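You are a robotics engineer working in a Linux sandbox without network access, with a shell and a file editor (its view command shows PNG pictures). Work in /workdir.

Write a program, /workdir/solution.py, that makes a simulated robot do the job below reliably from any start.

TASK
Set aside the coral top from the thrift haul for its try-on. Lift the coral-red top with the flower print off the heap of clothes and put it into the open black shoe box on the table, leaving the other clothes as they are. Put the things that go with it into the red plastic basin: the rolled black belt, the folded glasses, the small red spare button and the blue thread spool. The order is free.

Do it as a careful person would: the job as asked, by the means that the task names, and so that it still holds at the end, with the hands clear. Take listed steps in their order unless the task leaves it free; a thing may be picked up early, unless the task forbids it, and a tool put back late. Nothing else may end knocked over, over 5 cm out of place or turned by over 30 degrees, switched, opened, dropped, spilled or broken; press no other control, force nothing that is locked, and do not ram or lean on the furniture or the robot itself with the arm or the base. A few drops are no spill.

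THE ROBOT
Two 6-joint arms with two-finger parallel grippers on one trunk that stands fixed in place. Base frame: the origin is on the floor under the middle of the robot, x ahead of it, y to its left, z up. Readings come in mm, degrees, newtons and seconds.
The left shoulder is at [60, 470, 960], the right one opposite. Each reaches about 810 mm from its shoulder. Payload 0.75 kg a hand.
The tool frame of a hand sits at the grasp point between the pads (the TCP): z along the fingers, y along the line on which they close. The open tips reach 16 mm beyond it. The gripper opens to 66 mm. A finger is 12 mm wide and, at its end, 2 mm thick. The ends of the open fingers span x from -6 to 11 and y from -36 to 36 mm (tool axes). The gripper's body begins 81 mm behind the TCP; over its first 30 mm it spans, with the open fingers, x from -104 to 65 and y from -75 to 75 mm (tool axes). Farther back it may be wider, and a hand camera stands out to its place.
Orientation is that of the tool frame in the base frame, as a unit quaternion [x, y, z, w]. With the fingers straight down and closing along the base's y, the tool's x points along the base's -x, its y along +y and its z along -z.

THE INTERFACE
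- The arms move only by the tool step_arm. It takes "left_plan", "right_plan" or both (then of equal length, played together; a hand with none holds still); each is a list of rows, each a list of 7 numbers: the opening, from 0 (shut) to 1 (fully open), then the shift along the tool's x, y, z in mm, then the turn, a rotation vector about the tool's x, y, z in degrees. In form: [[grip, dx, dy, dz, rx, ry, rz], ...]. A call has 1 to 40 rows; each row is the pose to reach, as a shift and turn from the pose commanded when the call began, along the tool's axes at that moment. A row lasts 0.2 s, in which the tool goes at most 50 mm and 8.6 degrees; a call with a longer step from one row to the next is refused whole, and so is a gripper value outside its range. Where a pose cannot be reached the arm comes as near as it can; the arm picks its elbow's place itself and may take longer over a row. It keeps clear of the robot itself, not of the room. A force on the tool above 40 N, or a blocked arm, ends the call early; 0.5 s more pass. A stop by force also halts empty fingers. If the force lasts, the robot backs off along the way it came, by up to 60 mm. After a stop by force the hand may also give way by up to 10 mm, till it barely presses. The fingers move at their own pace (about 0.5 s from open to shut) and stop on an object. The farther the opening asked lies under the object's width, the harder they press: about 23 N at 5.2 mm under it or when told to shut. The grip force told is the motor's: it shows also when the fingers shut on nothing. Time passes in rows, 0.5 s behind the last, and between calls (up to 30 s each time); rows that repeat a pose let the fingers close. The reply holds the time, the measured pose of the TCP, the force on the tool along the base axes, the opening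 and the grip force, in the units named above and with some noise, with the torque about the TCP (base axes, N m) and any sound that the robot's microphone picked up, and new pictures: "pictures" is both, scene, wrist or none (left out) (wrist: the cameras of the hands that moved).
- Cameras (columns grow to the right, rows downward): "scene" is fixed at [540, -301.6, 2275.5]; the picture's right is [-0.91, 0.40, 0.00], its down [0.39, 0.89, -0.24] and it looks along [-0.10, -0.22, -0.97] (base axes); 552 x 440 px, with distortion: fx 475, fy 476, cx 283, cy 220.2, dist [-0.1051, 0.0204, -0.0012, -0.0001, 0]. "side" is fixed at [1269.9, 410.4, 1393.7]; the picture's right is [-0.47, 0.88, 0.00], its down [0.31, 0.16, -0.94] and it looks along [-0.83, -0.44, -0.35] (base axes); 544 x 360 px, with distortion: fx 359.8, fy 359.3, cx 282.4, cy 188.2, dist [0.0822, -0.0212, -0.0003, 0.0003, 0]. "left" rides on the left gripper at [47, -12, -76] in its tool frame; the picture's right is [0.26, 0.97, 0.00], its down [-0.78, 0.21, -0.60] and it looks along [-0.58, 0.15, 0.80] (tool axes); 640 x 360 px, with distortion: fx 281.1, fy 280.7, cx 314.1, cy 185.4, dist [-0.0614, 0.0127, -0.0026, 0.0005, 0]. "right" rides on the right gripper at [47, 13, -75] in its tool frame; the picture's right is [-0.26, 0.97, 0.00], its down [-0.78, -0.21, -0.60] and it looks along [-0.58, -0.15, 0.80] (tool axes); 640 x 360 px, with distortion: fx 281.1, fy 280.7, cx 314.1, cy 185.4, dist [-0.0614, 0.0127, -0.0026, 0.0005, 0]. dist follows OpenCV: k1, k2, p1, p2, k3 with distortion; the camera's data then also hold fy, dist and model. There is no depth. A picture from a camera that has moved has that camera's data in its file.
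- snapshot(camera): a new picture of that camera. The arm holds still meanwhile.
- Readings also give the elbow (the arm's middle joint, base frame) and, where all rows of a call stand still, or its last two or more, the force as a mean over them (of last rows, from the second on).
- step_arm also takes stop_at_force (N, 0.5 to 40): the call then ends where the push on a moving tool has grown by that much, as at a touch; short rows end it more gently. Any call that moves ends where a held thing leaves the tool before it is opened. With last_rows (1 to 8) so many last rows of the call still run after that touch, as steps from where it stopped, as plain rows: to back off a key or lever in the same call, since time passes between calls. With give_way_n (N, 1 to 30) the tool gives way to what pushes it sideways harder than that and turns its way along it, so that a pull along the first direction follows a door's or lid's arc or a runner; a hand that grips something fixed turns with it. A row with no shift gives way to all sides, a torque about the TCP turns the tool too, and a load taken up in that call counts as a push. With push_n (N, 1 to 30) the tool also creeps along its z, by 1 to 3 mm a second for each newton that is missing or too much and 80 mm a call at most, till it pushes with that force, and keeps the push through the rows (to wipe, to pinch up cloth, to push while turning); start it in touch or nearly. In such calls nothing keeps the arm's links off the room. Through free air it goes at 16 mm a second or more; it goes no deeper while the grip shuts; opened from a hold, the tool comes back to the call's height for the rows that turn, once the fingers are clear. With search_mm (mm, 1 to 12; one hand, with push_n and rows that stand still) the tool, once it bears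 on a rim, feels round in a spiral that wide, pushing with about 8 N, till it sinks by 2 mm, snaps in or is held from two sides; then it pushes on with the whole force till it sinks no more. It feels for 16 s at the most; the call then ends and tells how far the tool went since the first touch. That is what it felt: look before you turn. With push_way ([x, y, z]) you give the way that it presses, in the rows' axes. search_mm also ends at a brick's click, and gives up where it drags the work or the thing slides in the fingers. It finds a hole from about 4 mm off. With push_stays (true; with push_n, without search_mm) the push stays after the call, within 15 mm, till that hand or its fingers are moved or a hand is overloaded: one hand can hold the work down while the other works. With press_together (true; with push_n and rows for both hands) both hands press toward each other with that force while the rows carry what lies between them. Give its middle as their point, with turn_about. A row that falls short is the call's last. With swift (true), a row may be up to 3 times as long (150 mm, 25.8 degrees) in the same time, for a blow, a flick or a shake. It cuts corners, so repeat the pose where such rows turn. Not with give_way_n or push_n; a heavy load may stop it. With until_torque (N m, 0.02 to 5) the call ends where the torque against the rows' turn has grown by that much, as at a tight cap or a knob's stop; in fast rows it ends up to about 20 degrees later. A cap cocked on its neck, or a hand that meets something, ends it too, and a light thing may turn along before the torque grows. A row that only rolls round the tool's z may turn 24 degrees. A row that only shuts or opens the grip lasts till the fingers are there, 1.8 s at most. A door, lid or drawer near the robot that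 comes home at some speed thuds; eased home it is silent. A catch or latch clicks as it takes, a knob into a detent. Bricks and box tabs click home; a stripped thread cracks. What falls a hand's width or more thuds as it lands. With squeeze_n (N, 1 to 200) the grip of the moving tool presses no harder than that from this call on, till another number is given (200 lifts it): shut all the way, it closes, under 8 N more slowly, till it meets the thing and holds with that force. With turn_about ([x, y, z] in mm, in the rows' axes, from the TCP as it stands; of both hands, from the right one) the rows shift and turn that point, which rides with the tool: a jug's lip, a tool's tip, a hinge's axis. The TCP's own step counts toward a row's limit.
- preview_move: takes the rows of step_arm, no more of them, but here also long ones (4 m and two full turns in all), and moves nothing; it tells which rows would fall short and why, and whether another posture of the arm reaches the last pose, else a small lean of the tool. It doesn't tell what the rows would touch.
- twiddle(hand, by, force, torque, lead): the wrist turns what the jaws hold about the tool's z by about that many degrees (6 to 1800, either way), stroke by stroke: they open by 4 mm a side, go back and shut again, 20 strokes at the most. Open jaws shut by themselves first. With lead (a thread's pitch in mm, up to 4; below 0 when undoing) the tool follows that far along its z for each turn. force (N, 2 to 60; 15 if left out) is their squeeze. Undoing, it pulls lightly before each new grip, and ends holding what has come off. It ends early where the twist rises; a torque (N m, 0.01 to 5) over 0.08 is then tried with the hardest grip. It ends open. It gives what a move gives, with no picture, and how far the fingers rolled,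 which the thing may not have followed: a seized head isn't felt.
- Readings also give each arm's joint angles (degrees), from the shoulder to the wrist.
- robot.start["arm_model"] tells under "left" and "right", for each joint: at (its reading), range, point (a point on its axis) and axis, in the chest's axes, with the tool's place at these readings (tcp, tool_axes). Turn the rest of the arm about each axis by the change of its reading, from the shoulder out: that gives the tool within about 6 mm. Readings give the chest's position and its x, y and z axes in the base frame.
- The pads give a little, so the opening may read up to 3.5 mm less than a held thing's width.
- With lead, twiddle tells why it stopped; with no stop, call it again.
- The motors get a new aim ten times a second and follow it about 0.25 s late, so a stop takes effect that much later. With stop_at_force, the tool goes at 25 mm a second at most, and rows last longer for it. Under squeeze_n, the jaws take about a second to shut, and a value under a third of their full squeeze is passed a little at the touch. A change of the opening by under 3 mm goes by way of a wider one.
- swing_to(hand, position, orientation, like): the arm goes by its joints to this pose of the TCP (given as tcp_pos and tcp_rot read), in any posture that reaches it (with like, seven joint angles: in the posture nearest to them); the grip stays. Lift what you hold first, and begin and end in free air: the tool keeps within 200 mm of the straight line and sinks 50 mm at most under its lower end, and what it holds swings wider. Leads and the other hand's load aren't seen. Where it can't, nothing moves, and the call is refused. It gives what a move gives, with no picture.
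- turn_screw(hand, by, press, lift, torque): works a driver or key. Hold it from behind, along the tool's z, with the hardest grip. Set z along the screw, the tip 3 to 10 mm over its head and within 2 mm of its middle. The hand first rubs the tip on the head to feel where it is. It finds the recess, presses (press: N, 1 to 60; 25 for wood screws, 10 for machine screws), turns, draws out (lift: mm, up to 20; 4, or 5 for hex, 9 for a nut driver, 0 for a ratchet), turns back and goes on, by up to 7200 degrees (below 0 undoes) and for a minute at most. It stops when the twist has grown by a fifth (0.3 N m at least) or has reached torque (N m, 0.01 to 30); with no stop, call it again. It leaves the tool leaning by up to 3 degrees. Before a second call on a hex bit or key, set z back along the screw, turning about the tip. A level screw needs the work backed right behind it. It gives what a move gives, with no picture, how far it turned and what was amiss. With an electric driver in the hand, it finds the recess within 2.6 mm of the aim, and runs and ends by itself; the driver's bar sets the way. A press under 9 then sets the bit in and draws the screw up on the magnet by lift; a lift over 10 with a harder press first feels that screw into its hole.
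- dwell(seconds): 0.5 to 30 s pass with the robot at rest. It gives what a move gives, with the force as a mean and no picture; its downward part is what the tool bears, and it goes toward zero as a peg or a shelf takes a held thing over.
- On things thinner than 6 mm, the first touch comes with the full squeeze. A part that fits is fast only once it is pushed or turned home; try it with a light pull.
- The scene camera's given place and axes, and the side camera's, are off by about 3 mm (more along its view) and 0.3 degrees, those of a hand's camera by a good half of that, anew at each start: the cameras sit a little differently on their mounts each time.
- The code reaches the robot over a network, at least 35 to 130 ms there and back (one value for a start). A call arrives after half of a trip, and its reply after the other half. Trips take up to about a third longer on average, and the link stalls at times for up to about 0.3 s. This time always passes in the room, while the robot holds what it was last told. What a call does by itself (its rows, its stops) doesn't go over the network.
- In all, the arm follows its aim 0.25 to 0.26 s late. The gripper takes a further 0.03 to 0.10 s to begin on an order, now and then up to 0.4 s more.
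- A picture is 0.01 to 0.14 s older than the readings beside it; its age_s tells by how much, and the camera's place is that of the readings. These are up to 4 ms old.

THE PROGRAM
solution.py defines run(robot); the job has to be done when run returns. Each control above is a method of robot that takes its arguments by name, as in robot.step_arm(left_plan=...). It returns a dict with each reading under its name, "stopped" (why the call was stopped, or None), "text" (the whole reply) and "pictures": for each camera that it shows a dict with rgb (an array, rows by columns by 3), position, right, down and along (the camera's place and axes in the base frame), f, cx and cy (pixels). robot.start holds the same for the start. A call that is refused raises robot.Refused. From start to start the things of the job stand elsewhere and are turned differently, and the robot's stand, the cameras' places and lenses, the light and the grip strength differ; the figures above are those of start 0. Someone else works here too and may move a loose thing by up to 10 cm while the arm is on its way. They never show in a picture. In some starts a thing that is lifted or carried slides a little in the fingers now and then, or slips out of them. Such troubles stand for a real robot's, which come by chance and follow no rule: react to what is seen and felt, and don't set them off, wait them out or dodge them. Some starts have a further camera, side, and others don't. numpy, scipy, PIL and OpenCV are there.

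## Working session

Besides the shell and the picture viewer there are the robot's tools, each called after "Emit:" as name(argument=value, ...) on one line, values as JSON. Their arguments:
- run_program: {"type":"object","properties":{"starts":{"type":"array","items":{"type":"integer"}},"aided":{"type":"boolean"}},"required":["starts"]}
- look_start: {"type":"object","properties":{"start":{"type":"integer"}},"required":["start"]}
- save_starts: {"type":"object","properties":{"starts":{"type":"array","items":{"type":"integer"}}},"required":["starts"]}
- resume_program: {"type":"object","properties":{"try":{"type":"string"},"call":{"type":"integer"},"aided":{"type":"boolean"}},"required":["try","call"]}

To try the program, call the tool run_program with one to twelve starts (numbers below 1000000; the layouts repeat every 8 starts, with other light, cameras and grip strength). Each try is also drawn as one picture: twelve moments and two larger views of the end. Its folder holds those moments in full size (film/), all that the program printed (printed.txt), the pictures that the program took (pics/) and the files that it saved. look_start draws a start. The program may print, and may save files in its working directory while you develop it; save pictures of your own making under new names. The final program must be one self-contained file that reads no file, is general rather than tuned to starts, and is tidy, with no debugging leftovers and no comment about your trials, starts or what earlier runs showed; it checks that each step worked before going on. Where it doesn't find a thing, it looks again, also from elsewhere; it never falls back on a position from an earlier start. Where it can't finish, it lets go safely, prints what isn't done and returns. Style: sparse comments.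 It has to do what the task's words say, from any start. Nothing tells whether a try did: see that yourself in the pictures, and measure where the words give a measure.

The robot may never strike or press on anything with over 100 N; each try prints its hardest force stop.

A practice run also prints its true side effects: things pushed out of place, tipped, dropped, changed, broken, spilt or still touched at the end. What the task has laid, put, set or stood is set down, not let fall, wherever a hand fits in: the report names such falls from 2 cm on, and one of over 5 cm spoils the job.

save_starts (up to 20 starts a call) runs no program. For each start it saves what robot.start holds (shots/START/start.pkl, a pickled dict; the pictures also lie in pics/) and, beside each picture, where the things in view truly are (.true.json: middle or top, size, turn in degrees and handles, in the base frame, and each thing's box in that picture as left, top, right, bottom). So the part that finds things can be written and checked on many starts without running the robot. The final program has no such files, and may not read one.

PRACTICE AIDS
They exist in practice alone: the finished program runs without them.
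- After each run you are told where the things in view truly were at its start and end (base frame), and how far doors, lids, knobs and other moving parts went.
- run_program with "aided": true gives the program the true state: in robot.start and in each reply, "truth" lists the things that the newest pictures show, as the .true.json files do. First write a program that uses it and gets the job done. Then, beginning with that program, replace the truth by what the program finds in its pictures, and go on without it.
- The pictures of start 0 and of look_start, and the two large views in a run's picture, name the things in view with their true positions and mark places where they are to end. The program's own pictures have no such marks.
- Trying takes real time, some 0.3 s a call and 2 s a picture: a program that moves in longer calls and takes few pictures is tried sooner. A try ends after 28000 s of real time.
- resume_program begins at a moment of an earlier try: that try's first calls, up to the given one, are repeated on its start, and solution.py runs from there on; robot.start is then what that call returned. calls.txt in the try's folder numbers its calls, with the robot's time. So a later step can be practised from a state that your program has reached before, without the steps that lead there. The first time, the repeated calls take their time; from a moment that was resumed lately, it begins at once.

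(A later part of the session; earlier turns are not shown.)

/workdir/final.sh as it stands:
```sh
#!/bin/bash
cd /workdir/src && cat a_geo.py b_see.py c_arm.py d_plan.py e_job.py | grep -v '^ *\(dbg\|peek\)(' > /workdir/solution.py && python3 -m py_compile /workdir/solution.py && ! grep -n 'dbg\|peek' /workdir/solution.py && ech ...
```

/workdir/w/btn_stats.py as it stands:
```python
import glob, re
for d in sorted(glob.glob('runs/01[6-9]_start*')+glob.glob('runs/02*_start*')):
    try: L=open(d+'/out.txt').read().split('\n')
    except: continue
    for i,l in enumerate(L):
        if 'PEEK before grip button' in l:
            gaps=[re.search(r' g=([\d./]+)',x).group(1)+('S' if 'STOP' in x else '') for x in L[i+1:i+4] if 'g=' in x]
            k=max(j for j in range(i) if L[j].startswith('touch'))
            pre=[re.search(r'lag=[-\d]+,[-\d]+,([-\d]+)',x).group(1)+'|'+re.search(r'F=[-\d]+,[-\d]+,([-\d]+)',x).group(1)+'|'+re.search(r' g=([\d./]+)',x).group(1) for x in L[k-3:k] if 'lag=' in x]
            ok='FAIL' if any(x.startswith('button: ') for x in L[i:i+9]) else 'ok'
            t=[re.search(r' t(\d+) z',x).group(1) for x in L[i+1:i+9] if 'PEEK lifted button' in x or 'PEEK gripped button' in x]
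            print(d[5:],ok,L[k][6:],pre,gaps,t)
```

Emit:
run_program(starts=[8,32,40,56,104,112,120,128], aided=true)

```text
start 8: the program ran to its end; ended at 87 s after 42 calls; force stops 0; side effects: none; picture: runs/023_start8/film.png
truly, at the start (base frame, mm): rolled belt middle [618.0, -369.0, 779.0], turned -38.0 degrees; red plastic basin middle [573.0, -743.0, 798.0], turned -135.0 degrees; folded glasses middle [542.0, -523.0, 781.0], turned -128.0 degrees; button middle [659.0, -653.0, 762.0], turned 99.0 degrees; thread spool middle [674.0, -583.0, 781.0], turned -72.0 degrees; coral print fleece top middle [44.0, -1079.0, 850.0], its own corners (two of the hem, then the upper outer ends) [[209.0, -1053.0, 842.0], [213.0, -1072.0, 830.0], [159.0, -1101.0, 851.0], [155.0, -1085.0, 853.0]], the middle of its top edge [48.0, -1196.0, 816.0], 33% lying open; shoe box middle [334.0, -714.0, 820.0], turned -136.0 degrees
truly, at the end (base frame, mm): rolled belt middle [618.0, -369.0, 779.0], turned -38.0 degrees; red plastic basin middle [573.0, -743.0, 798.0], turned -135.0 degrees; folded glasses middle [542.0, -523.0, 781.0], turned -128.0 degrees; button middle [609.0, -740.0, 766.0], turned -170.0 degrees; thread spool middle [674.0, -583.0, 781.0], turned -72.0 degrees; coral print fleece top middle [44.0, -1079.0, 850.0], its own corners (two of the hem, then the upper outer ends) [[209.0, -1053.0, 842.0], [213.0, -1072.0, 830.0], [159.0, -1101.0, 851.0], [155.0, -1085.0, 853.0]], the middle of its top edge [48.0, -1196.0, 816.0], 33% lying open; shoe box middle [334.0, -714.0, 820.0], turned -136.0 degrees; plastic yellow quince middle [669.0, -900.0, 871.0], turned -120.0 degrees; plastic green guava middle [622.0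, -954.0, 870.0], turned -141.0 degrees; plastic lime middle [738.0, -914.0, 869.0], turned -142.0 degrees; plastic orange middle [699.0, -959.0, 928.0], turned -144.0 degrees; plastic green apple middle [693.0, -972.0, 858.0], turned -136.0 degrees; glass fruit dish middle [693.0, -976.0, 825.0], turned -135.0 degrees; plastic mango middle [818.0, -924.0, 903.0], turned -113.0 degrees; plastic red apple middle [637.0, -1024.0, 873.0], turned -129.0 degrees; plastic peach middle [765.0, -995.0, 871.0], turned -145.0 degrees
Not done: the belt into the basin, the spool into the basin, the glasses into the basin, the top into the box.

start 32: the program ran to its end; ended at 138 s after 68 calls; force stops 0; side effects: none; picture: runs/023_start32/film.png
truly, at the start (base frame, mm): rolled belt middle [618.0, -369.0, 779.0], turned -38.0 degrees; red plastic basin middle [573.0, -743.0, 798.0], turned -135.0 degrees; folded glasses middle [542.0, -523.0, 781.0], turned -128.0 degrees; button middle [659.0, -653.0, 762.0], turned 99.0 degrees; thread spool middle [674.0, -583.0, 781.0], turned -72.0 degrees; coral print fleece top middle [44.0, -1079.0, 850.0], its own corners (two of the hem, then the upper outer ends) [[209.0, -1053.0, 842.0], [213.0, -1072.0, 830.0], [159.0, -1101.0, 851.0], [155.0, -1085.0, 853.0]], the middle of its top edge [48.0, -1196.0, 816.0], 33% lying open; shoe box middle [334.0, -714.0, 820.0], turned -136.0 degrees
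truly, at the end (base frame, mm): rolled belt middle [618.0, -369.0, 779.0], turned -38.0 degrees; red plastic basin middle [573.0, -743.0, 798.0], turned -135.0 degrees; folded glasses middle [542.0, -523.0, 781.0], turned -128.0 degrees; button middle [569.0, -782.0, 766.0], turned 138.0 degrees; thread spool middle [673.0, -583.0, 781.0], turned -72.0 degrees; coral print fleece top middle [44.0, -1079.0, 850.0], its own corners (two of the hem, then the upper outer ends) [[209.0, -1053.0, 842.0], [213.0, -1072.0, 830.0], [159.0, -1101.0, 851.0], [155.0, -1085.0, 853.0]], the middle of its top edge [48.0, -1196.0, 816.0], 33% lying open; shoe box middle [334.0, -714.0, 820.0], turned -136.0 degrees; plastic yellow quince middle [669.0, -900.0, 871.0], turned -120.0 degrees; plastic green guava middle [622.0, -954.0, 870.0], turned -141.0 degrees; plastic lime middle [738.0, -914.0, 869.0], turned -142.0 degrees; plastic green apple middle [693.0, -972.0, 858.0], turned -136.0 degrees; plastic orange middle [699.0, -959.0, 928.0], turned -144.0 degrees; glass fruit dish middle [693.0, -976.0, 825.0], turned -135.0 degrees; plastic red apple middle [637.0, -1024.0, 873.0], turned -129.0 degrees; plastic mango middle [818.0, -924.0, 903.0], turned -113.0 degrees; plastic peach middle [765.0, -995.0, 871.0], turned -145.0 degrees
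button: stopped in row 12 (right hand): the held thing left the tool; the commanded pose is now the measured one
Not done: the belt into the basin, the spool into the basin, the glasses into the basin, the top into the box.

start 40: the program ran to its end; ended at 98 s after 48 calls; force stops 0; side effects: none; picture: runs/023_start40/film.png
truly, at the start (base frame, mm): rolled belt middle [618.0, -369.0, 779.0], turned -38.0 degrees; red plastic basin middle [573.0, -743.0, 798.0], turned -135.0 degrees; folded glasses middle [542.0, -523.0, 781.0], turned -128.0 degrees; button middle [659.0, -653.0, 762.0], turned 99.0 degrees; thread spool middle [674.0, -583.0, 781.0], turned -72.0 degrees; coral print fleece top middle [44.0, -1079.0, 850.0], its own corners (two of the hem, then the upper outer ends) [[209.0, -1053.0, 842.0], [213.0, -1072.0, 830.0], [159.0, -1101.0, 851.0], [155.0, -1085.0, 853.0]], the middle of its top edge [48.0, -1196.0, 816.0], 33% lying open; shoe box middle [334.0, -714.0, 820.0], turned -136.0 degrees
truly, at the end (base frame, mm): rolled belt middle [618.0, -369.0, 779.0], turned -38.0 degrees; red plastic basin middle [573.0, -743.0, 798.0], turned -135.0 degrees; folded glasses middle [542.0, -523.0, 781.0], turned -128.0 degrees; button middle [592.0, -777.0, 766.0], turned 136.0 degrees; thread spool middle [674.0, -583.0, 781.0], turned -72.0 degrees; coral print fleece top middle [44.0, -1079.0, 850.0], its own corners (two of the hem, then the upper outer ends) [[209.0, -1053.0, 842.0], [213.0, -1072.0, 830.0], [159.0, -1101.0, 851.0], [155.0, -1085.0, 853.0]], the middle of its top edge [48.0, -1196.0, 816.0], 33% lying open; shoe box middle [334.0, -714.0, 820.0], turned -136.0 degrees; plastic yellow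 quince middle [669.0, -900.0, 871.0], turned -120.0 degrees; plastic green guava middle [622.0, -954.0, 870.0], turned -141.0 degrees; plastic lime middle [738.0, -914.0, 869.0], turned -142.0 degrees; plastic green apple middle [693.0, -972.0, 858.0], turned -136.0 degrees; plastic orange middle [699.0, -959.0, 928.0], turned -144.0 degrees; glass fruit dish middle [693.0, -976.0, 825.0], turned -135.0 degrees; plastic red apple middle [637.0, -1024.0, 873.0], turned -129.0 degrees; plastic mango middle [818.0, -924.0, 903.0], turned -113.0 degrees; plastic peach middle [765.0, -995.0, 871.0], turned -145.0 degrees
Not done: the belt into the basin, the spool into the basin, the glasses into the basin, the top into the box.

start 56: the program ran to its end; ended at 84 s after 42 calls; force stops 0; side effects: none; picture: runs/023_start56/film.png
truly, at the start (base frame, mm): rolled belt middle [618.0, -369.0, 779.0], turned -38.0 degrees; red plastic basin middle [573.0, -743.0, 798.0], turned -135.0 degrees; folded glasses middle [542.0, -523.0, 781.0], turned -128.0 degrees; button middle [659.0, -653.0, 762.0], turned 99.0 degrees; thread spool middle [674.0, -583.0, 781.0], turned -72.0 degrees; coral print fleece top middle [44.0, -1079.0, 850.0], its own corners (two of the hem, then the upper outer ends) [[209.0, -1053.0, 842.0], [213.0, -1072.0, 830.0], [159.0, -1101.0, 851.0], [155.0, -1085.0, 853.0]], the middle of its top edge [48.0, -1196.0, 816.0], 33% lying open; shoe box middle [334.0, -714.0, 820.0], turned -136.0 degrees
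truly, at the end (base frame, mm): rolled belt middle [618.0, -369.0, 779.0], turned -38.0 degrees; red plastic basin middle [573.0, -743.0, 798.0], turned -135.0 degrees; folded glasses middle [542.0, -523.0, 781.0], turned -128.0 degrees; button middle [613.0, -741.0, 766.0], turned -170.0 degrees; thread spool middle [674.0, -583.0, 781.0], turned -72.0 degrees; coral print fleece top middle [44.0, -1079.0, 850.0], its own corners (two of the hem, then the upper outer ends) [[209.0, -1053.0, 842.0], [213.0, -1072.0, 830.0], [159.0, -1101.0, 851.0], [155.0, -1085.0, 853.0]], the middle of its top edge [48.0, -1196.0, 816.0], 33% lying open; shoe box middle [334.0, -714.0, 820.0], turned -136.0 degrees; plastic yellow quince middle [669.0, -900.0, 871.0], turned -120.0 degrees; plastic green guava middle [622.0, -954.0, 870.0], turned -141.0 degrees; plastic lime middle [738.0, -914.0, 869.0], turned -142.0 degrees; plastic orange middle [699.0, -959.0, 928.0], turned -144.0 degrees; plastic green apple middle [693.0, -972.0, 858.0], turned -136.0 degrees; glass fruit dish middle [693.0, -976.0, 825.0], turned -135.0 degrees; plastic mango middle [818.0, -924.0, 903.0], turned -113.0 degrees; plastic red apple middle [637.0, -1024.0, 873.0], turned -129.0 degrees; plastic peach middle [765.0, -995.0, 871.0], turned -145.0 degrees
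Not done: the belt into the basin, the spool into the basin, the glasses into the basin, the top into the box.

start 104: the program ran to its end; ended at 94 s after 43 calls; force stops 0; side effects: none; picture: runs/023_start104/film.png
truly, at the start (base frame, mm): rolled belt middle [618.0, -369.0, 779.0], turned -38.0 degrees; red plastic basin middle [573.0, -743.0, 798.0], turned -135.0 degrees; folded glasses middle [542.0, -523.0, 781.0], turned -128.0 degrees; button middle [659.0, -653.0, 762.0], turned 99.0 degrees; thread spool middle [674.0, -583.0, 781.0], turned -72.0 degrees; coral print fleece top middle [44.0, -1079.0, 850.0], its own corners (two of the hem, then the upper outer ends) [[209.0, -1053.0, 842.0], [213.0, -1072.0, 830.0], [159.0, -1101.0, 851.0], [155.0, -1085.0, 853.0]], the middle of its top edge [48.0, -1196.0, 816.0], 33% lying open; shoe box middle [335.0, -714.0, 820.0], turned -136.0 degrees
truly, at the end (base frame, mm): rolled belt middle [618.0, -369.0, 779.0], turned -38.0 degrees; red plastic basin middle [573.0, -743.0, 798.0], turned -135.0 degrees; folded glasses middle [542.0, -523.0, 781.0], turned -128.0 degrees; button middle [602.0, -766.0, 766.0], turned 139.0 degrees; thread spool middle [674.0, -583.0, 781.0], turned -72.0 degrees; coral print fleece top middle [44.0, -1079.0, 850.0], its own corners (two of the hem, then the upper outer ends) [[209.0, -1053.0, 842.0], [213.0, -1072.0, 830.0], [159.0, -1101.0, 851.0], [155.0, -1085.0, 853.0]], the middle of its top edge [48.0, -1196.0, 816.0], 33% lying open; shoe box middle [335.0, -714.0, 820.0], turned -136.0 degrees; plastic yellow quince middle [669.0, -900.0, 871.0], turned -120.0 degrees; plastic green guava middle [623.0, -954.0, 870.0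], turned -141.0 degrees; plastic lime middle [738.0, -914.0, 869.0], turned -142.0 degrees; plastic orange middle [700.0, -959.0, 928.0], turned -144.0 degrees; plastic green apple middle [694.0, -972.0, 858.0], turned -136.0 degrees; glass fruit dish middle [693.0, -976.0, 825.0], turned -135.0 degrees; plastic red apple middle [638.0, -1024.0, 873.0], turned -129.0 degrees; plastic mango middle [818.0, -924.0, 903.0], turned -113.0 degrees; plastic peach middle [765.0, -995.0, 871.0], turned -145.0 degrees
Not done: the belt into the basin, the spool into the basin, the glasses into the basin, the top into the box.

start 112: the program ran to its end; ended at 89 s after 44 calls; force stops 0; side effects: none; picture: runs/023_start112/film.png
truly, at the start (base frame, mm): rolled belt middle [618.0, -369.0, 779.0], turned -38.0 degrees; red plastic basin middle [573.0, -743.0, 798.0], turned -135.0 degrees; folded glasses middle [542.0, -523.0, 781.0], turned -128.0 degrees; button middle [659.0, -653.0, 762.0], turned 99.0 degrees; thread spool middle [674.0, -583.0, 781.0], turned -72.0 degrees; coral print fleece top middle [44.0, -1079.0, 850.0], its own corners (two of the hem, then the upper outer ends) [[209.0, -1053.0, 842.0], [213.0, -1072.0, 830.0], [159.0, -1101.0, 851.0], [155.0, -1085.0, 853.0]], the middle of its top edge [48.0, -1196.0, 816.0], 33% lying open; shoe box middle [334.0, -714.0, 820.0], turned -136.0 degrees
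truly, at the end (base frame, mm): rolled belt middle [618.0, -369.0, 779.0], turned -38.0 degrees; red plastic basin middle [573.0, -743.0, 798.0], turned -135.0 degrees; folded glasses middle [542.0, -523.0, 781.0], turned -128.0 degrees; button middle [612.0, -741.0, 766.0], turned -170.0 degrees; thread spool middle [674.0, -583.0, 781.0], turned -72.0 degrees; coral print fleece top middle [44.0, -1079.0, 850.0], its own corners (two of the hem, then the upper outer ends) [[209.0, -1053.0, 842.0], [213.0, -1072.0, 830.0], [159.0, -1101.0, 851.0], [155.0, -1085.0, 853.0]], the middle of its top edge [48.0, -1196.0, 816.0], 33% lying open; shoe box middle [334.0, -714.0, 820.0], turned -136.0 degrees; plastic yellow quince middle [669.0, -900.0, 871.0], turned -120.0 degrees; plastic green guava middle [622.0, -954.0, 870.0], turned -141.0 degrees; plastic lime middle [738.0, -914.0, 869.0], turned -142.0 degrees; plastic orange middle [699.0, -959.0, 928.0], turned -144.0 degrees; plastic green apple middle [693.0, -972.0, 858.0], turned -136.0 degrees; glass fruit dish middle [693.0, -976.0, 825.0], turned -135.0 degrees; plastic mango middle [818.0, -924.0, 903.0], turned -113.0 degrees; plastic red apple middle [637.0, -1024.0, 873.0], turned -129.0 degrees; plastic peach middle [765.0, -995.0, 871.0], turned -145.0 degrees
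Not done: the belt into the basin, the spool into the basin, the glasses into the basin, the top into the box.

start 120: the program ran to its end; ended at 88 s after 41 calls; force stops 0; side effects: none; picture: runs/023_start120/film.png
truly, at the start (base frame, mm): rolled belt middle [618.0, -369.0, 779.0], turned -38.0 degrees; red plastic basin middle [573.0, -743.0, 798.0], turned -135.0 degrees; folded glasses middle [542.0, -523.0, 781.0], turned -128.0 degrees; button middle [659.0, -653.0, 762.0], turned 99.0 degrees; thread spool middle [674.0, -583.0, 781.0], turned -72.0 degrees; coral print fleece top middle [44.0, -1079.0, 850.0], its own corners (two of the hem, then the upper outer ends) [[209.0, -1053.0, 842.0], [213.0, -1072.0, 830.0], [159.0, -1101.0, 851.0], [155.0, -1085.0, 853.0]], the middle of its top edge [48.0, -1196.0, 816.0], 33% lying open; shoe box middle [335.0, -714.0, 820.0], turned -136.0 degrees
truly, at the end (base frame, mm): rolled belt middle [618.0, -369.0, 779.0], turned -38.0 degrees; red plastic basin middle [573.0, -743.0, 798.0], turned -135.0 degrees; folded glasses middle [542.0, -523.0, 781.0], turned -128.0 degrees; button middle [571.0, -784.0, 766.0], turned 85.0 degrees; thread spool middle [674.0, -583.0, 781.0], turned -72.0 degrees; coral print fleece top middle [44.0, -1079.0, 850.0], its own corners (two of the hem, then the upper outer ends) [[209.0, -1053.0, 842.0], [213.0, -1072.0, 830.0], [159.0, -1101.0, 851.0], [155.0, -1085.0, 853.0]], the middle of its top edge [48.0, -1196.0, 816.0], 33% lying open; shoe box middle [335.0, -714.0, 820.0], turned -136.0 degrees; plastic yellow quince middle [669.0, -900.0, 871.0], turned -120.0 degrees; plastic green guava middle [623.0, -954.0, 870.0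], turned -141.0 degrees; plastic lime middle [738.0, -914.0, 869.0], turned -142.0 degrees; plastic green apple middle [694.0, -972.0, 858.0], turned -136.0 degrees; plastic orange middle [700.0, -959.0, 928.0], turned -144.0 degrees; glass fruit dish middle [693.0, -976.0, 825.0], turned -135.0 degrees; plastic red apple middle [638.0, -1024.0, 873.0], turned -129.0 degrees; plastic mango middle [818.0, -924.0, 903.0], turned -113.0 degrees; plastic peach middle [765.0, -995.0, 871.0], turned -145.0 degrees
Not done: the belt into the basin, the spool into the basin, the glasses into the basin, the top into the box.

start 128: the program ran to its end; ended at 117 s after 61 calls; force stops 0; side effects: none; picture: runs/023_start128/film.png
truly, at the start (base frame, mm): rolled belt middle [618.0, -369.0, 779.0], turned -38.0 degrees; red plastic basin middle [573.0, -743.0, 798.0], turned -135.0 degrees; folded glasses middle [542.0, -523.0, 781.0], turned -128.0 degrees; button middle [659.0, -653.0, 762.0], turned 99.0 degrees; thread spool middle [674.0, -583.0, 781.0], turned -72.0 degrees; coral print fleece top middle [44.0, -1079.0, 850.0], its own corners (two of the hem, then the upper outer ends) [[209.0, -1053.0, 842.0], [213.0, -1072.0, 830.0], [159.0, -1101.0, 851.0], [155.0, -1085.0, 853.0]], the middle of its top edge [48.0, -1196.0, 816.0], 33% lying open; shoe box middle [334.0, -714.0, 820.0], turned -136.0 degrees
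truly, at the end (base frame, mm): rolled belt middle [618.0, -369.0, 779.0], turned -38.0 degrees; red plastic basin middle [573.0, -743.0, 798.0], turned -135.0 degrees; folded glasses middle [542.0, -523.0, 781.0], turned -128.0 degrees; button middle [611.0, -742.0, 766.0], turned -170.0 degrees; thread spool middle [674.0, -583.0, 781.0], turned -72.0 degrees; coral print fleece top middle [44.0, -1079.0, 850.0], its own corners (two of the hem, then the upper outer ends) [[209.0, -1053.0, 842.0], [213.0, -1072.0, 830.0], [159.0, -1101.0, 851.0], [155.0, -1085.0, 853.0]], the middle of its top edge [48.0, -1196.0, 816.0], 33% lying open; shoe box middle [334.0, -714.0, 820.0], turned -136.0 degrees; plastic yellow quince middle [669.0, -900.0, 871.0], turned -120.0 degrees; plastic green guava middle [622.0, -954.0, 870.0], turned -141.0 degrees; plastic lime middle [738.0, -914.0, 869.0], turned -142.0 degrees; plastic orange middle [699.0, -959.0, 928.0], turned -144.0 degrees; plastic green apple middle [693.0, -972.0, 858.0], turned -136.0 degrees; glass fruit dish middle [693.0, -976.0, 825.0], turned -135.0 degrees; plastic mango middle [818.0, -924.0, 903.0], turned -113.0 degrees; plastic red apple middle [637.0, -1024.0, 873.0], turned -129.0 degrees; plastic peach middle [765.0, -995.0, 871.0], turned -145.0 degrees
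Not done: the belt into the basin, the spool into the basin, the glasses into the basin, the top into the box.
```

```bash
cd /workdir; python3 w/btn_stats.py | grep '^023'; for s in 32 128 40; do echo == $s; awk '/^inspect button/{f=1} f' runs/023_start$s/out.txt | grep -v 'still\|snap' | cut -c1-190 | head -36; done
```

```text
023_start104 ok [0.8 0.4 0.3] ['-5|5|33.1/0', '-4|5|33.1/0', '-2|8|33.1/0'] ['21.2/6'] ['1', '1']
023_start112 ok [4.  0.1 0.6] ['-3|3|20.3/30', '-3|0|33.3/0', '-1|5|33.3/0'] ['21.1/6'] ['0', '1']
023_start120 ok [ 1.3 -0.7  0.5] ['-2|3|33.0/0', '-1|4|33.0/0', '-0|8|33.5/1'] ['21.0/6'] ['2', '1']
023_start128 ok [ 1.  -0.1  0.7] ['-0|0|21.1/2', '0|1|33.2/0', '3|2|33.2/0'] ['21.0/6'] ['0', '2']
023_start32 ok [1.  1.5 3.4] ['0|1|21.4/3', '0|2|33.1/0', '5|4|33.1/0'] ['21.1/5'] ['0', '1']
023_start32 ok [ 2.4 -3.2 -0. ] ['-7|4|33.1/0', '-7|6|33.1/0', '-4|8|33.4/1'] ['21.1/6'] ['180', '180']
023_start40 ok [3.2 1.4 1.1] ['0|-0|33.0/0', '4|3|33.1/0', '6|4|33.1/0'] ['20.6/9'] ['0', '1']
023_start56 ok [1.4 1.5 0.3] ['1|4|32.9/0', '-1|5|32.9/0', '1|7|33.3/1'] ['21.1/6'] ['0', '0']
023_start8 ok [ 1.2 -0.3  0.5] ['-2|5|33.0/0', '-2|5|33.0/0', '0|8|32.7/0'] ['21.0/6'] ['0', '1']
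== 32
inspect button [ 657.8 -654.2  760. ] 0 flat 0.771366 2.0
  #15 n17 t62 p=660,-652,812 miss=2.7,0.1,1.9 lag=2,0,1 F=6,-0,5 g=33.1/0  
check [0.5 1.6 0. ] 0.80593354 1.0
  #16 n3 t63 p=655,-653,798 miss=-2.3,-0.7,-4.3 lag=-0,-1,-3 F=-29,4,4 g=33.1/0  
  #17 n3 t64 p=659,-651,794 miss=1.7,1.3,3.2 lag=2,0,0 F=2,-1,5 g=33.1/0  
  #18 n3 t66 p=656,-651,781 miss=-1.3,1.0,-2.8 lag=0,1,-3 F=-16,2,4 g=33.1/0  
  #19 n2 t66 p=658,-651,781 miss= lag=2,2,-0 F=5,-1,3 g=33.1/0  
  #20 n2 t68 p=658,-651,781 miss= lag=2,2,2 F=4,1,4 g=33.1/0  
touch [0.5 1.2 2.9]
  #21 n1 t70 p=657,-650,779 miss= lag=1,2,0 F=-22,1,1 g=21.4/3  STOP stopped in row 1 (right hand): the held thing left the tool; the commanded pose is now the measured one
  #22 n1 t71 p=657,-650,779 miss= lag=-0,0,0 F=-20,3,2 g=33.1/0  
  #23 n2 t72 p=659,-650,781 miss= lag=1,0,5 F=-31,3,4 g=33.1/0  
touch [1.  1.5 3.4]
  #24 n1 t74 p=659,-651,780 miss= lag=2,-0,4 F=4,-0,2 g=21.1/5  
at grip [1.2 1.1 2.3]
   PEEK before grip button:[660, -654, 762] y100.0 t0 z[760.0, 764.0]
  #26 n1 t75 p=659,-651,780 miss= lag=1,-0,4 F=5,-0,2 g=21.1/5  
   PEEK gripped button:[660, -654, 762] y100.0 t0 z[760.0, 764.0]
  #28 n6 t77 p=661,-651,834 miss=2.3,-0.3,8.6 lag=-4,1,-21 F=-3,-0,-8 g=21.1/6  
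   PEEK lifted button:[663, -654, 816] y100.0 t1 z[814.0, 818.0]
plan button pick 1.5 [-17.2 625.9 782.3 -22.2 -11.4 -62.8] total 1.5 release [40.  0.  5.] [-26.4 612.3 787.3  14.9 -20.1  36.4]
  #30 n12 t80 p=658,-650,974 miss=-0.6,-0.0,14.5 lag=-0,0,-15 F=-16,2,-4 g=10.1/0  STOP stopped in row 12 (right hand): the held thing left the tool; the commanded pose is now the measured o
button: stopped in row 12 (right hand): the held thing left the tool; the commanded pose is now the measured one
  #31 n1 t82 p=658,-650,974 miss= lag=0,0,-1 F=17,-2,2 g=30.0/0  
  #32 n3 t84 p=655,-649,988 miss=-0.6,-0.2,9.7 lag=2,-0,-15 F=36,-6,6 g=30.0/0  
  #33 n0 t85 p=649,-648,977 miss= lag= F=31,-3,4 g=30.0/0  
  #34 n3 t86 p=646,-647,980 miss=-2.2,0.2,-7.1 lag=-2,-1,-14 F=-32,4,-7 g=30.0/0  
  #35 n15 t90 p=579,-607,903 miss=-2.1,-1.0,-2.1 lag=-3,0,-25 F=28,-6,1 g=66.0/0  
  #36 n8 t92 p=585,-651,901 miss=0.2,-1.7,-3.9 lag=-1,-1,-10 F=-28,10,-4 g=66.0/0  
inspect button [ 654.6 -602.5  760. ] 0 flat 0.7315606 1.164098
  #38 n9 t95 p=577,-564,902 miss=1.0,0.6,-2.9 lag=-0,0,-24 F=27,-6,0 g=66.0/0  
  #39 n9 t97 p=595,-609,902 miss=-2.0,0.8,-3.0 lag=-3,1,-8 F=-28,8,-3 g=66.0/0  
inspect button [ 655. -602.  760.] 0 flat 0.84787804 2.0
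  #41 n26 t103 p=649,-603,805 miss=-3.1,0.7,-5.4 lag=-3,1,-6 F=-2,2,5 g=33.1/0  
check [ 0.3 -0.   0. ] 0.66805077 0.95502496
  #42 n3 t104 p=653,-605,792 miss=1.4,-0.4,-1.9 lag=-4,2,-8 F=-17,5,2 g=33.1/0  
== 128
inspect button [ 657.2 -654.7  760. ] 0 flat 0.772467 2.0
  #30 n20 t81 p=659,-652,812 miss=2.6,0.9,1.8 lag=2,1,2 F=6,-2,4 g=33.0/0  
check [0.6 0.4 0. ] 0.8064303 1.0
  #31 n3 t82 p=657,-652,803 miss=0.4,0.6,0.4 lag=2,1,2 F=8,-0,5 g=33.0/0  
  #32 n3 t84 p=655,-651,792 miss=-1.6,1.3,-1.1 lag=1,2,1 F=2,0,3 g=33.0/0  
  #33 n3 t85 p=656,-652,784 miss=-0.9,0.7,-0.2 lag=-3,4,-3 F=-28,4,5 g=33.0/0  
  #34 n2 t86 p=657,-652,780 miss= lag=-2,3,-4 F=-30,4,5 g=33.0/0  
  #35 n2 t87 p=657,-652,780 miss= lag=-2,3,-2 F=-21,3,5 g=33.0/0  
  #36 n2 t88 p=657,-652,779 miss= lag=-2,3,-0 F=-29,5,7 g=32.8/0  
touch [0.1 0.3 0.6]
  #37 n1 t89 p=658,-653,779 miss= lag=-1,3,-0 F=-10,1,0 g=21.1/2  STOP stopped in row 1 (right hand): the held thing left the tool; the commanded pose is now the measured one
  #38 n1 t91 p=658,-653,779 miss= lag=0,0,0 F=-11,2,1 g=33.2/0  
  #39 n2 t92 p=658,-653,779 miss= lag=0,0,3 F=-12,2,2 g=33.2/0  
touch [ 1.  -0.1  0.7]
  #40 n1 t93 p=659,-653,780 miss= lag=1,0,4 F=-29,3,3 g=21.1/3  
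at grip [ 1.9 -0.2  2.2]
   PEEK before grip button:[660, -654, 763] y100.0 t0 z[762.0, 765.0]
  #42 n1 t94 p=659,-653,780 miss= lag=1,-0,4 F=1,0,1 g=21.0/6  
   PEEK gripped button:[661, -654, 764] y100.0 t0 z[762.0, 765.0]
  #44 n6 t96 p=662,-654,838 miss=3.0,-0.8,12.5 lag=-4,0,-18 F=20,-3,-7 g=21.0/6  
   PEEK lifted button:[664, -655, 821] y100.0 t2 z[819.0, 824.0]
plan button pick 1.5 [-17.3 626.3 781.9 -22.2 -11.5 -62.7] total 1.5 release [40.  0.  5.] [-26.4 613.3 786.9  14.8 -20.1  36.4]
  #46 n13 t100 p=660,-652,973 miss=-0.5,1.4,12.8 lag=-0,1,-18 F=-7,1,-9 g=21.0/6  
  #47 n0 t100 p=653,-650,957 miss= lag= F=36,-6,4 g=21.0/6  
  #48 n19 t105 p=608,-742,879 miss=-1.7,0.7,-2.8 lag=-1,2,-6 F=7,-4,6 g=21.0/6  
  #51 n3 t106 p=608,-742,849 miss=-1.9,0.3,-4.0 lag=-1,2,-6 F=-1,2,5 g=21.0/6  
  #52 n3 t107 p=608,-743,837 miss=-1.0,-0.9,-1.2 lag=-4,2,-7 F=-6,4,5 g=21.0/6  
  #53 n3 t108 p=608,-743,826 miss=-1.7,-1.1,-1.3 lag=-3,-1,-4 F=5,-3,5 g=21.0/6  
  #54 n3 t110 p=609,-743,816 miss=-0.5,-0.4,-0.6 lag=-4,-0,-5 F=2,-1,4 g=21.0/6  
  #55 n3 t111 p=610,-743,806 miss=0.9,-0.5,-0.4 lag=-4,0,-6 F=-2,1,6 g=21.0/6  
  #56 n3 t112 p=610,-742,794 miss=0.4,0.1,-1.8 lag=-4,1,-8 F=-5,4,4 g=21.0/6  
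  #57 n3 t113 p=611,-743,788 miss=1.7,-0.7,1.4 lag=-3,0,-6 F=2,-0,5 g=21.0/6  
release [ 1.7 -0.7  1.4] 0.0 [ 607.4 -742.6  765. ]
   PEEK down button:[612, -742, 771] y-170.0 t10 z[768.0, 775.0] basin:[573, -743, 798] y-135.0 t0 z[760.0, 836.0]
  #59 n1 t115 p=610,-743,788 miss= lag=-3,0,-6 F=-12,6,0 g=29.0/0  
  #60 n10 t117 p=607,-743,856 miss=-3.7,0.4,-6.9 lag=-8,3,-36 F=-4,3,-8 g=29.0/0  
== 40
inspect button [ 657.5 -654.7  760. ] 0 flat 0.7715353 2.0
  #15 n18 t62 p=657,-652,811 miss=0.1,0.4,1.3 lag=-1,1,-1 F=7,-1,5 g=33.0/0  
check [-0.5  1.4  0. ] 0.79759365 0.99999994
  #16 n3 t63 p=656,-652,799 miss=-1.3,0.6,-2.8 lag=-2,1,-4 F=-34,4,3 g=33.0/0  
  #17 n4 t64 p=656,-651,790 miss=-0.8,1.8,-1.5 lag=-1,2,-1 F=-9,2,5 g=33.0/0  
  #18 n2 t65 p=657,-650,785 miss=0.2,1.8,0.6 lag=-1,4,-0 F=-16,3,5 g=33.0/0  
  #19 n2 t66 p=658,-650,782 miss= lag=-1,4,-1 F=-17,1,4 g=33.0/0  
  #20 n2 t67 p=657,-650,779 miss= lag=-1,4,-1 F=-8,2,4 g=33.0/0  
  #21 n2 t68 p=658,-651,778 miss= lag=-1,4,0 F=-35,6,9 g=33.4/1  
touch [ 0.6  1.6 -0.3]
  #22 n1 t70 p=660,-651,778 miss= lag=2,3,1 F=15,-2,0 g=21.1/4  STOP stopped in row 1 (right hand): the held thing left the tool; the commanded pose is now the measured one
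  #23 n1 t72 p=660,-651,778 miss= lag=0,0,0 F=16,-1,-0 g=33.0/0  
  #24 n2 t73 p=659,-651,779 miss= lag=-2,-0,4 F=-28,4,3 g=33.1/0  
  #25 n2 t74 p=660,-651,779 miss= lag=0,0,6 F=-34,4,4 g=33.1/0  
touch [3.2 1.4 1.1]
  #26 n1 t75 p=661,-651,779 miss= lag=1,0,6 F=-18,2,3 g=20.6/8  
at grip [3.6 1.3 1.3]
   PEEK before grip button:[662, -655, 762] y97.0 t0 z[760.0, 764.0]
  #28 n1 t76 p=661,-651,779 miss= lag=1,0,6 F=-22,2,4 g=20.6/9  
   PEEK gripped button:[662, -655, 762] y97.0 t0 z[760.0, 764.0]
  #30 n6 t78 p=662,-652,836 miss=1.7,-0.4,11.4 lag=-5,1,-19 F=11,0,-7 g=20.6/9  
   PEEK lifted button:[664, -656, 819] y96.0 t1 z[817.0, 821.0]
plan button pick 2.25 [-17.3 625.9 782.1 -18.5  -7.6 -67.7] total 2.25 release [ 24. -32.   5.] [-29.9 614.  787.1  -5.2 -19.3 -15.1]
  #32 n10 t81 p=649,-650,969 miss=-0.8,-1.8,8.8 lag=0,-1,-15 F=34,-5,4 g=20.6/8  
  #33 n0 t82 p=642,-648,954 miss= lag= F=36,-5,2 g=20.6/8  
  #34 n12 t85 p=591,-776,880 miss=-0.7,0.2,-1.8 lag=-2,2,-32 F=27,-13,-1 g=20.6/8  
  #37 n4 t86 p=592,-775,852 miss=-0.3,0.9,-0.6 lag=-0,2,-4 F=5,-5,6 g=20.6/9  
  #38 n3 t88 p=592,-775,839 miss=0.3,0.9,-2.8 lag=0,3,-6 F=-2,2,5 g=20.6/9  
  #39 n3 t89 p=593,-776,829 miss=0.7,0.5,0.5 lag=1,3,-6 F=6,-4,5 g=20.6/8  
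  #40 n3 t90 p=591,-777,816 miss=-1.0,-1.1,-2.0 lag=-1,3,-8 F=-3,3,3 g=20.6/8  
  #41 n3 t91 p=592,-777,807 miss=-0.1,-1.2,-0.0 lag=-1,2,-7 F=8,-4,4 g=20.6/8  
  #42 n3 t92 p=593,-777,799 miss=0.4,-1.1,2.4 lag=-0,1,-4 F=4,-2,5 g=20.6/9  
  #43 n2 t93 p=590,-776,790 miss=-2.6,-0.1,-3.5 lag=-3,1,-8 F=-16,8,3 g=20.6/9  
  #44 n2 t94 p=591,-777,788 miss=-0.9,-0.8,0.6 lag=-4,-0,-7 F=-9,4,4 g=20.6/9  
release [-0.9 -0.8  0.6] 0.0 [ 590.6 -774.6  765. ]
   PEEK down button:[593, -776, 770] y136.0 t16 z[765.0, 775.0] basin:[573, -743, 798] y-135.0 t0 z[760.0, 836.0]
```

```bash
cd /workdir && rm -rf src_v7 && cp -r src src_v7 && ./final.sh && wc -l solution.py && grep -n '#' solution.py && grep -n 'open(\|truth\|pickle\|import' solution.py && python3 - <<'EOF'
import ast,re
src=open('/workdir/solution.py').read(); t=ast.parse(src)
names=[n.name for n in ast.walk(t) if isinstance(n,(ast.FunctionDef,ast.ClassDef))]+[x.id for n in t.body if isinstance(n,ast.Assign) for tt in n.targets for x in ast.walk(tt) if isinstance(x,ast.Name)]
print('unused:',[n for n in names if len(re.findall(r'\b'+n+r'\b',src))<2])
print('longest line',max(map(len,src.split('\n'))))
for f in ast.walk(t):
    if isinstance(f,ast.FunctionDef):
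        st={x.id for x in ast.walk(f) if isinstance(x,ast.Name) and isinstance(x.ctx,ast.Store)}; ld={x.id for x in ast.walk(f) if isinstance(x,ast.Name) and isinstance(x.ctx,ast.Load)}
        if st-ld-{'_'}: print(f.name,st-ld)
EOF
```

```text
final built
1403 solution.py
25:# ---------------------------------------------------------------- geometry
105:# ---------------------------------------------------------------- seeing
348:# Scores from which a fit counts, and from which no other way of lying need be tried; area of the colour in mm^2.
423:# ---------------------------------------------------------------- the arm
686:# ---------------------------------------------------------------- planning
779:    # Glasses roll out of fingers that slant against the lean of the lenses.
851:# ---------------------------------------------------------------- the job
871:    # -- finding things
1052:    # -- moving among things
1131:    # -- the small things
1271:    # -- the top
2:from contextlib import suppress
3:from copy import copy
4:from dataclasses import dataclass, replace
5:from itertools import combinations, product
7:import cv2
8:import numpy as np
9:from scipy.optimize import least_squares
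10:from scipy.spatial.transform import Rotation as Rot
962:    def in_the_open(self, place):
1008:            if fit.score < GOOD[name][0] or fit.seen < 0.5 or not self.in_the_open(fit.place):
1024:        return fit if fit.score > GOOD[name][0] and self.in_the_open(fit.place) else known
unused: ['__getitem__']
longest line 157
```

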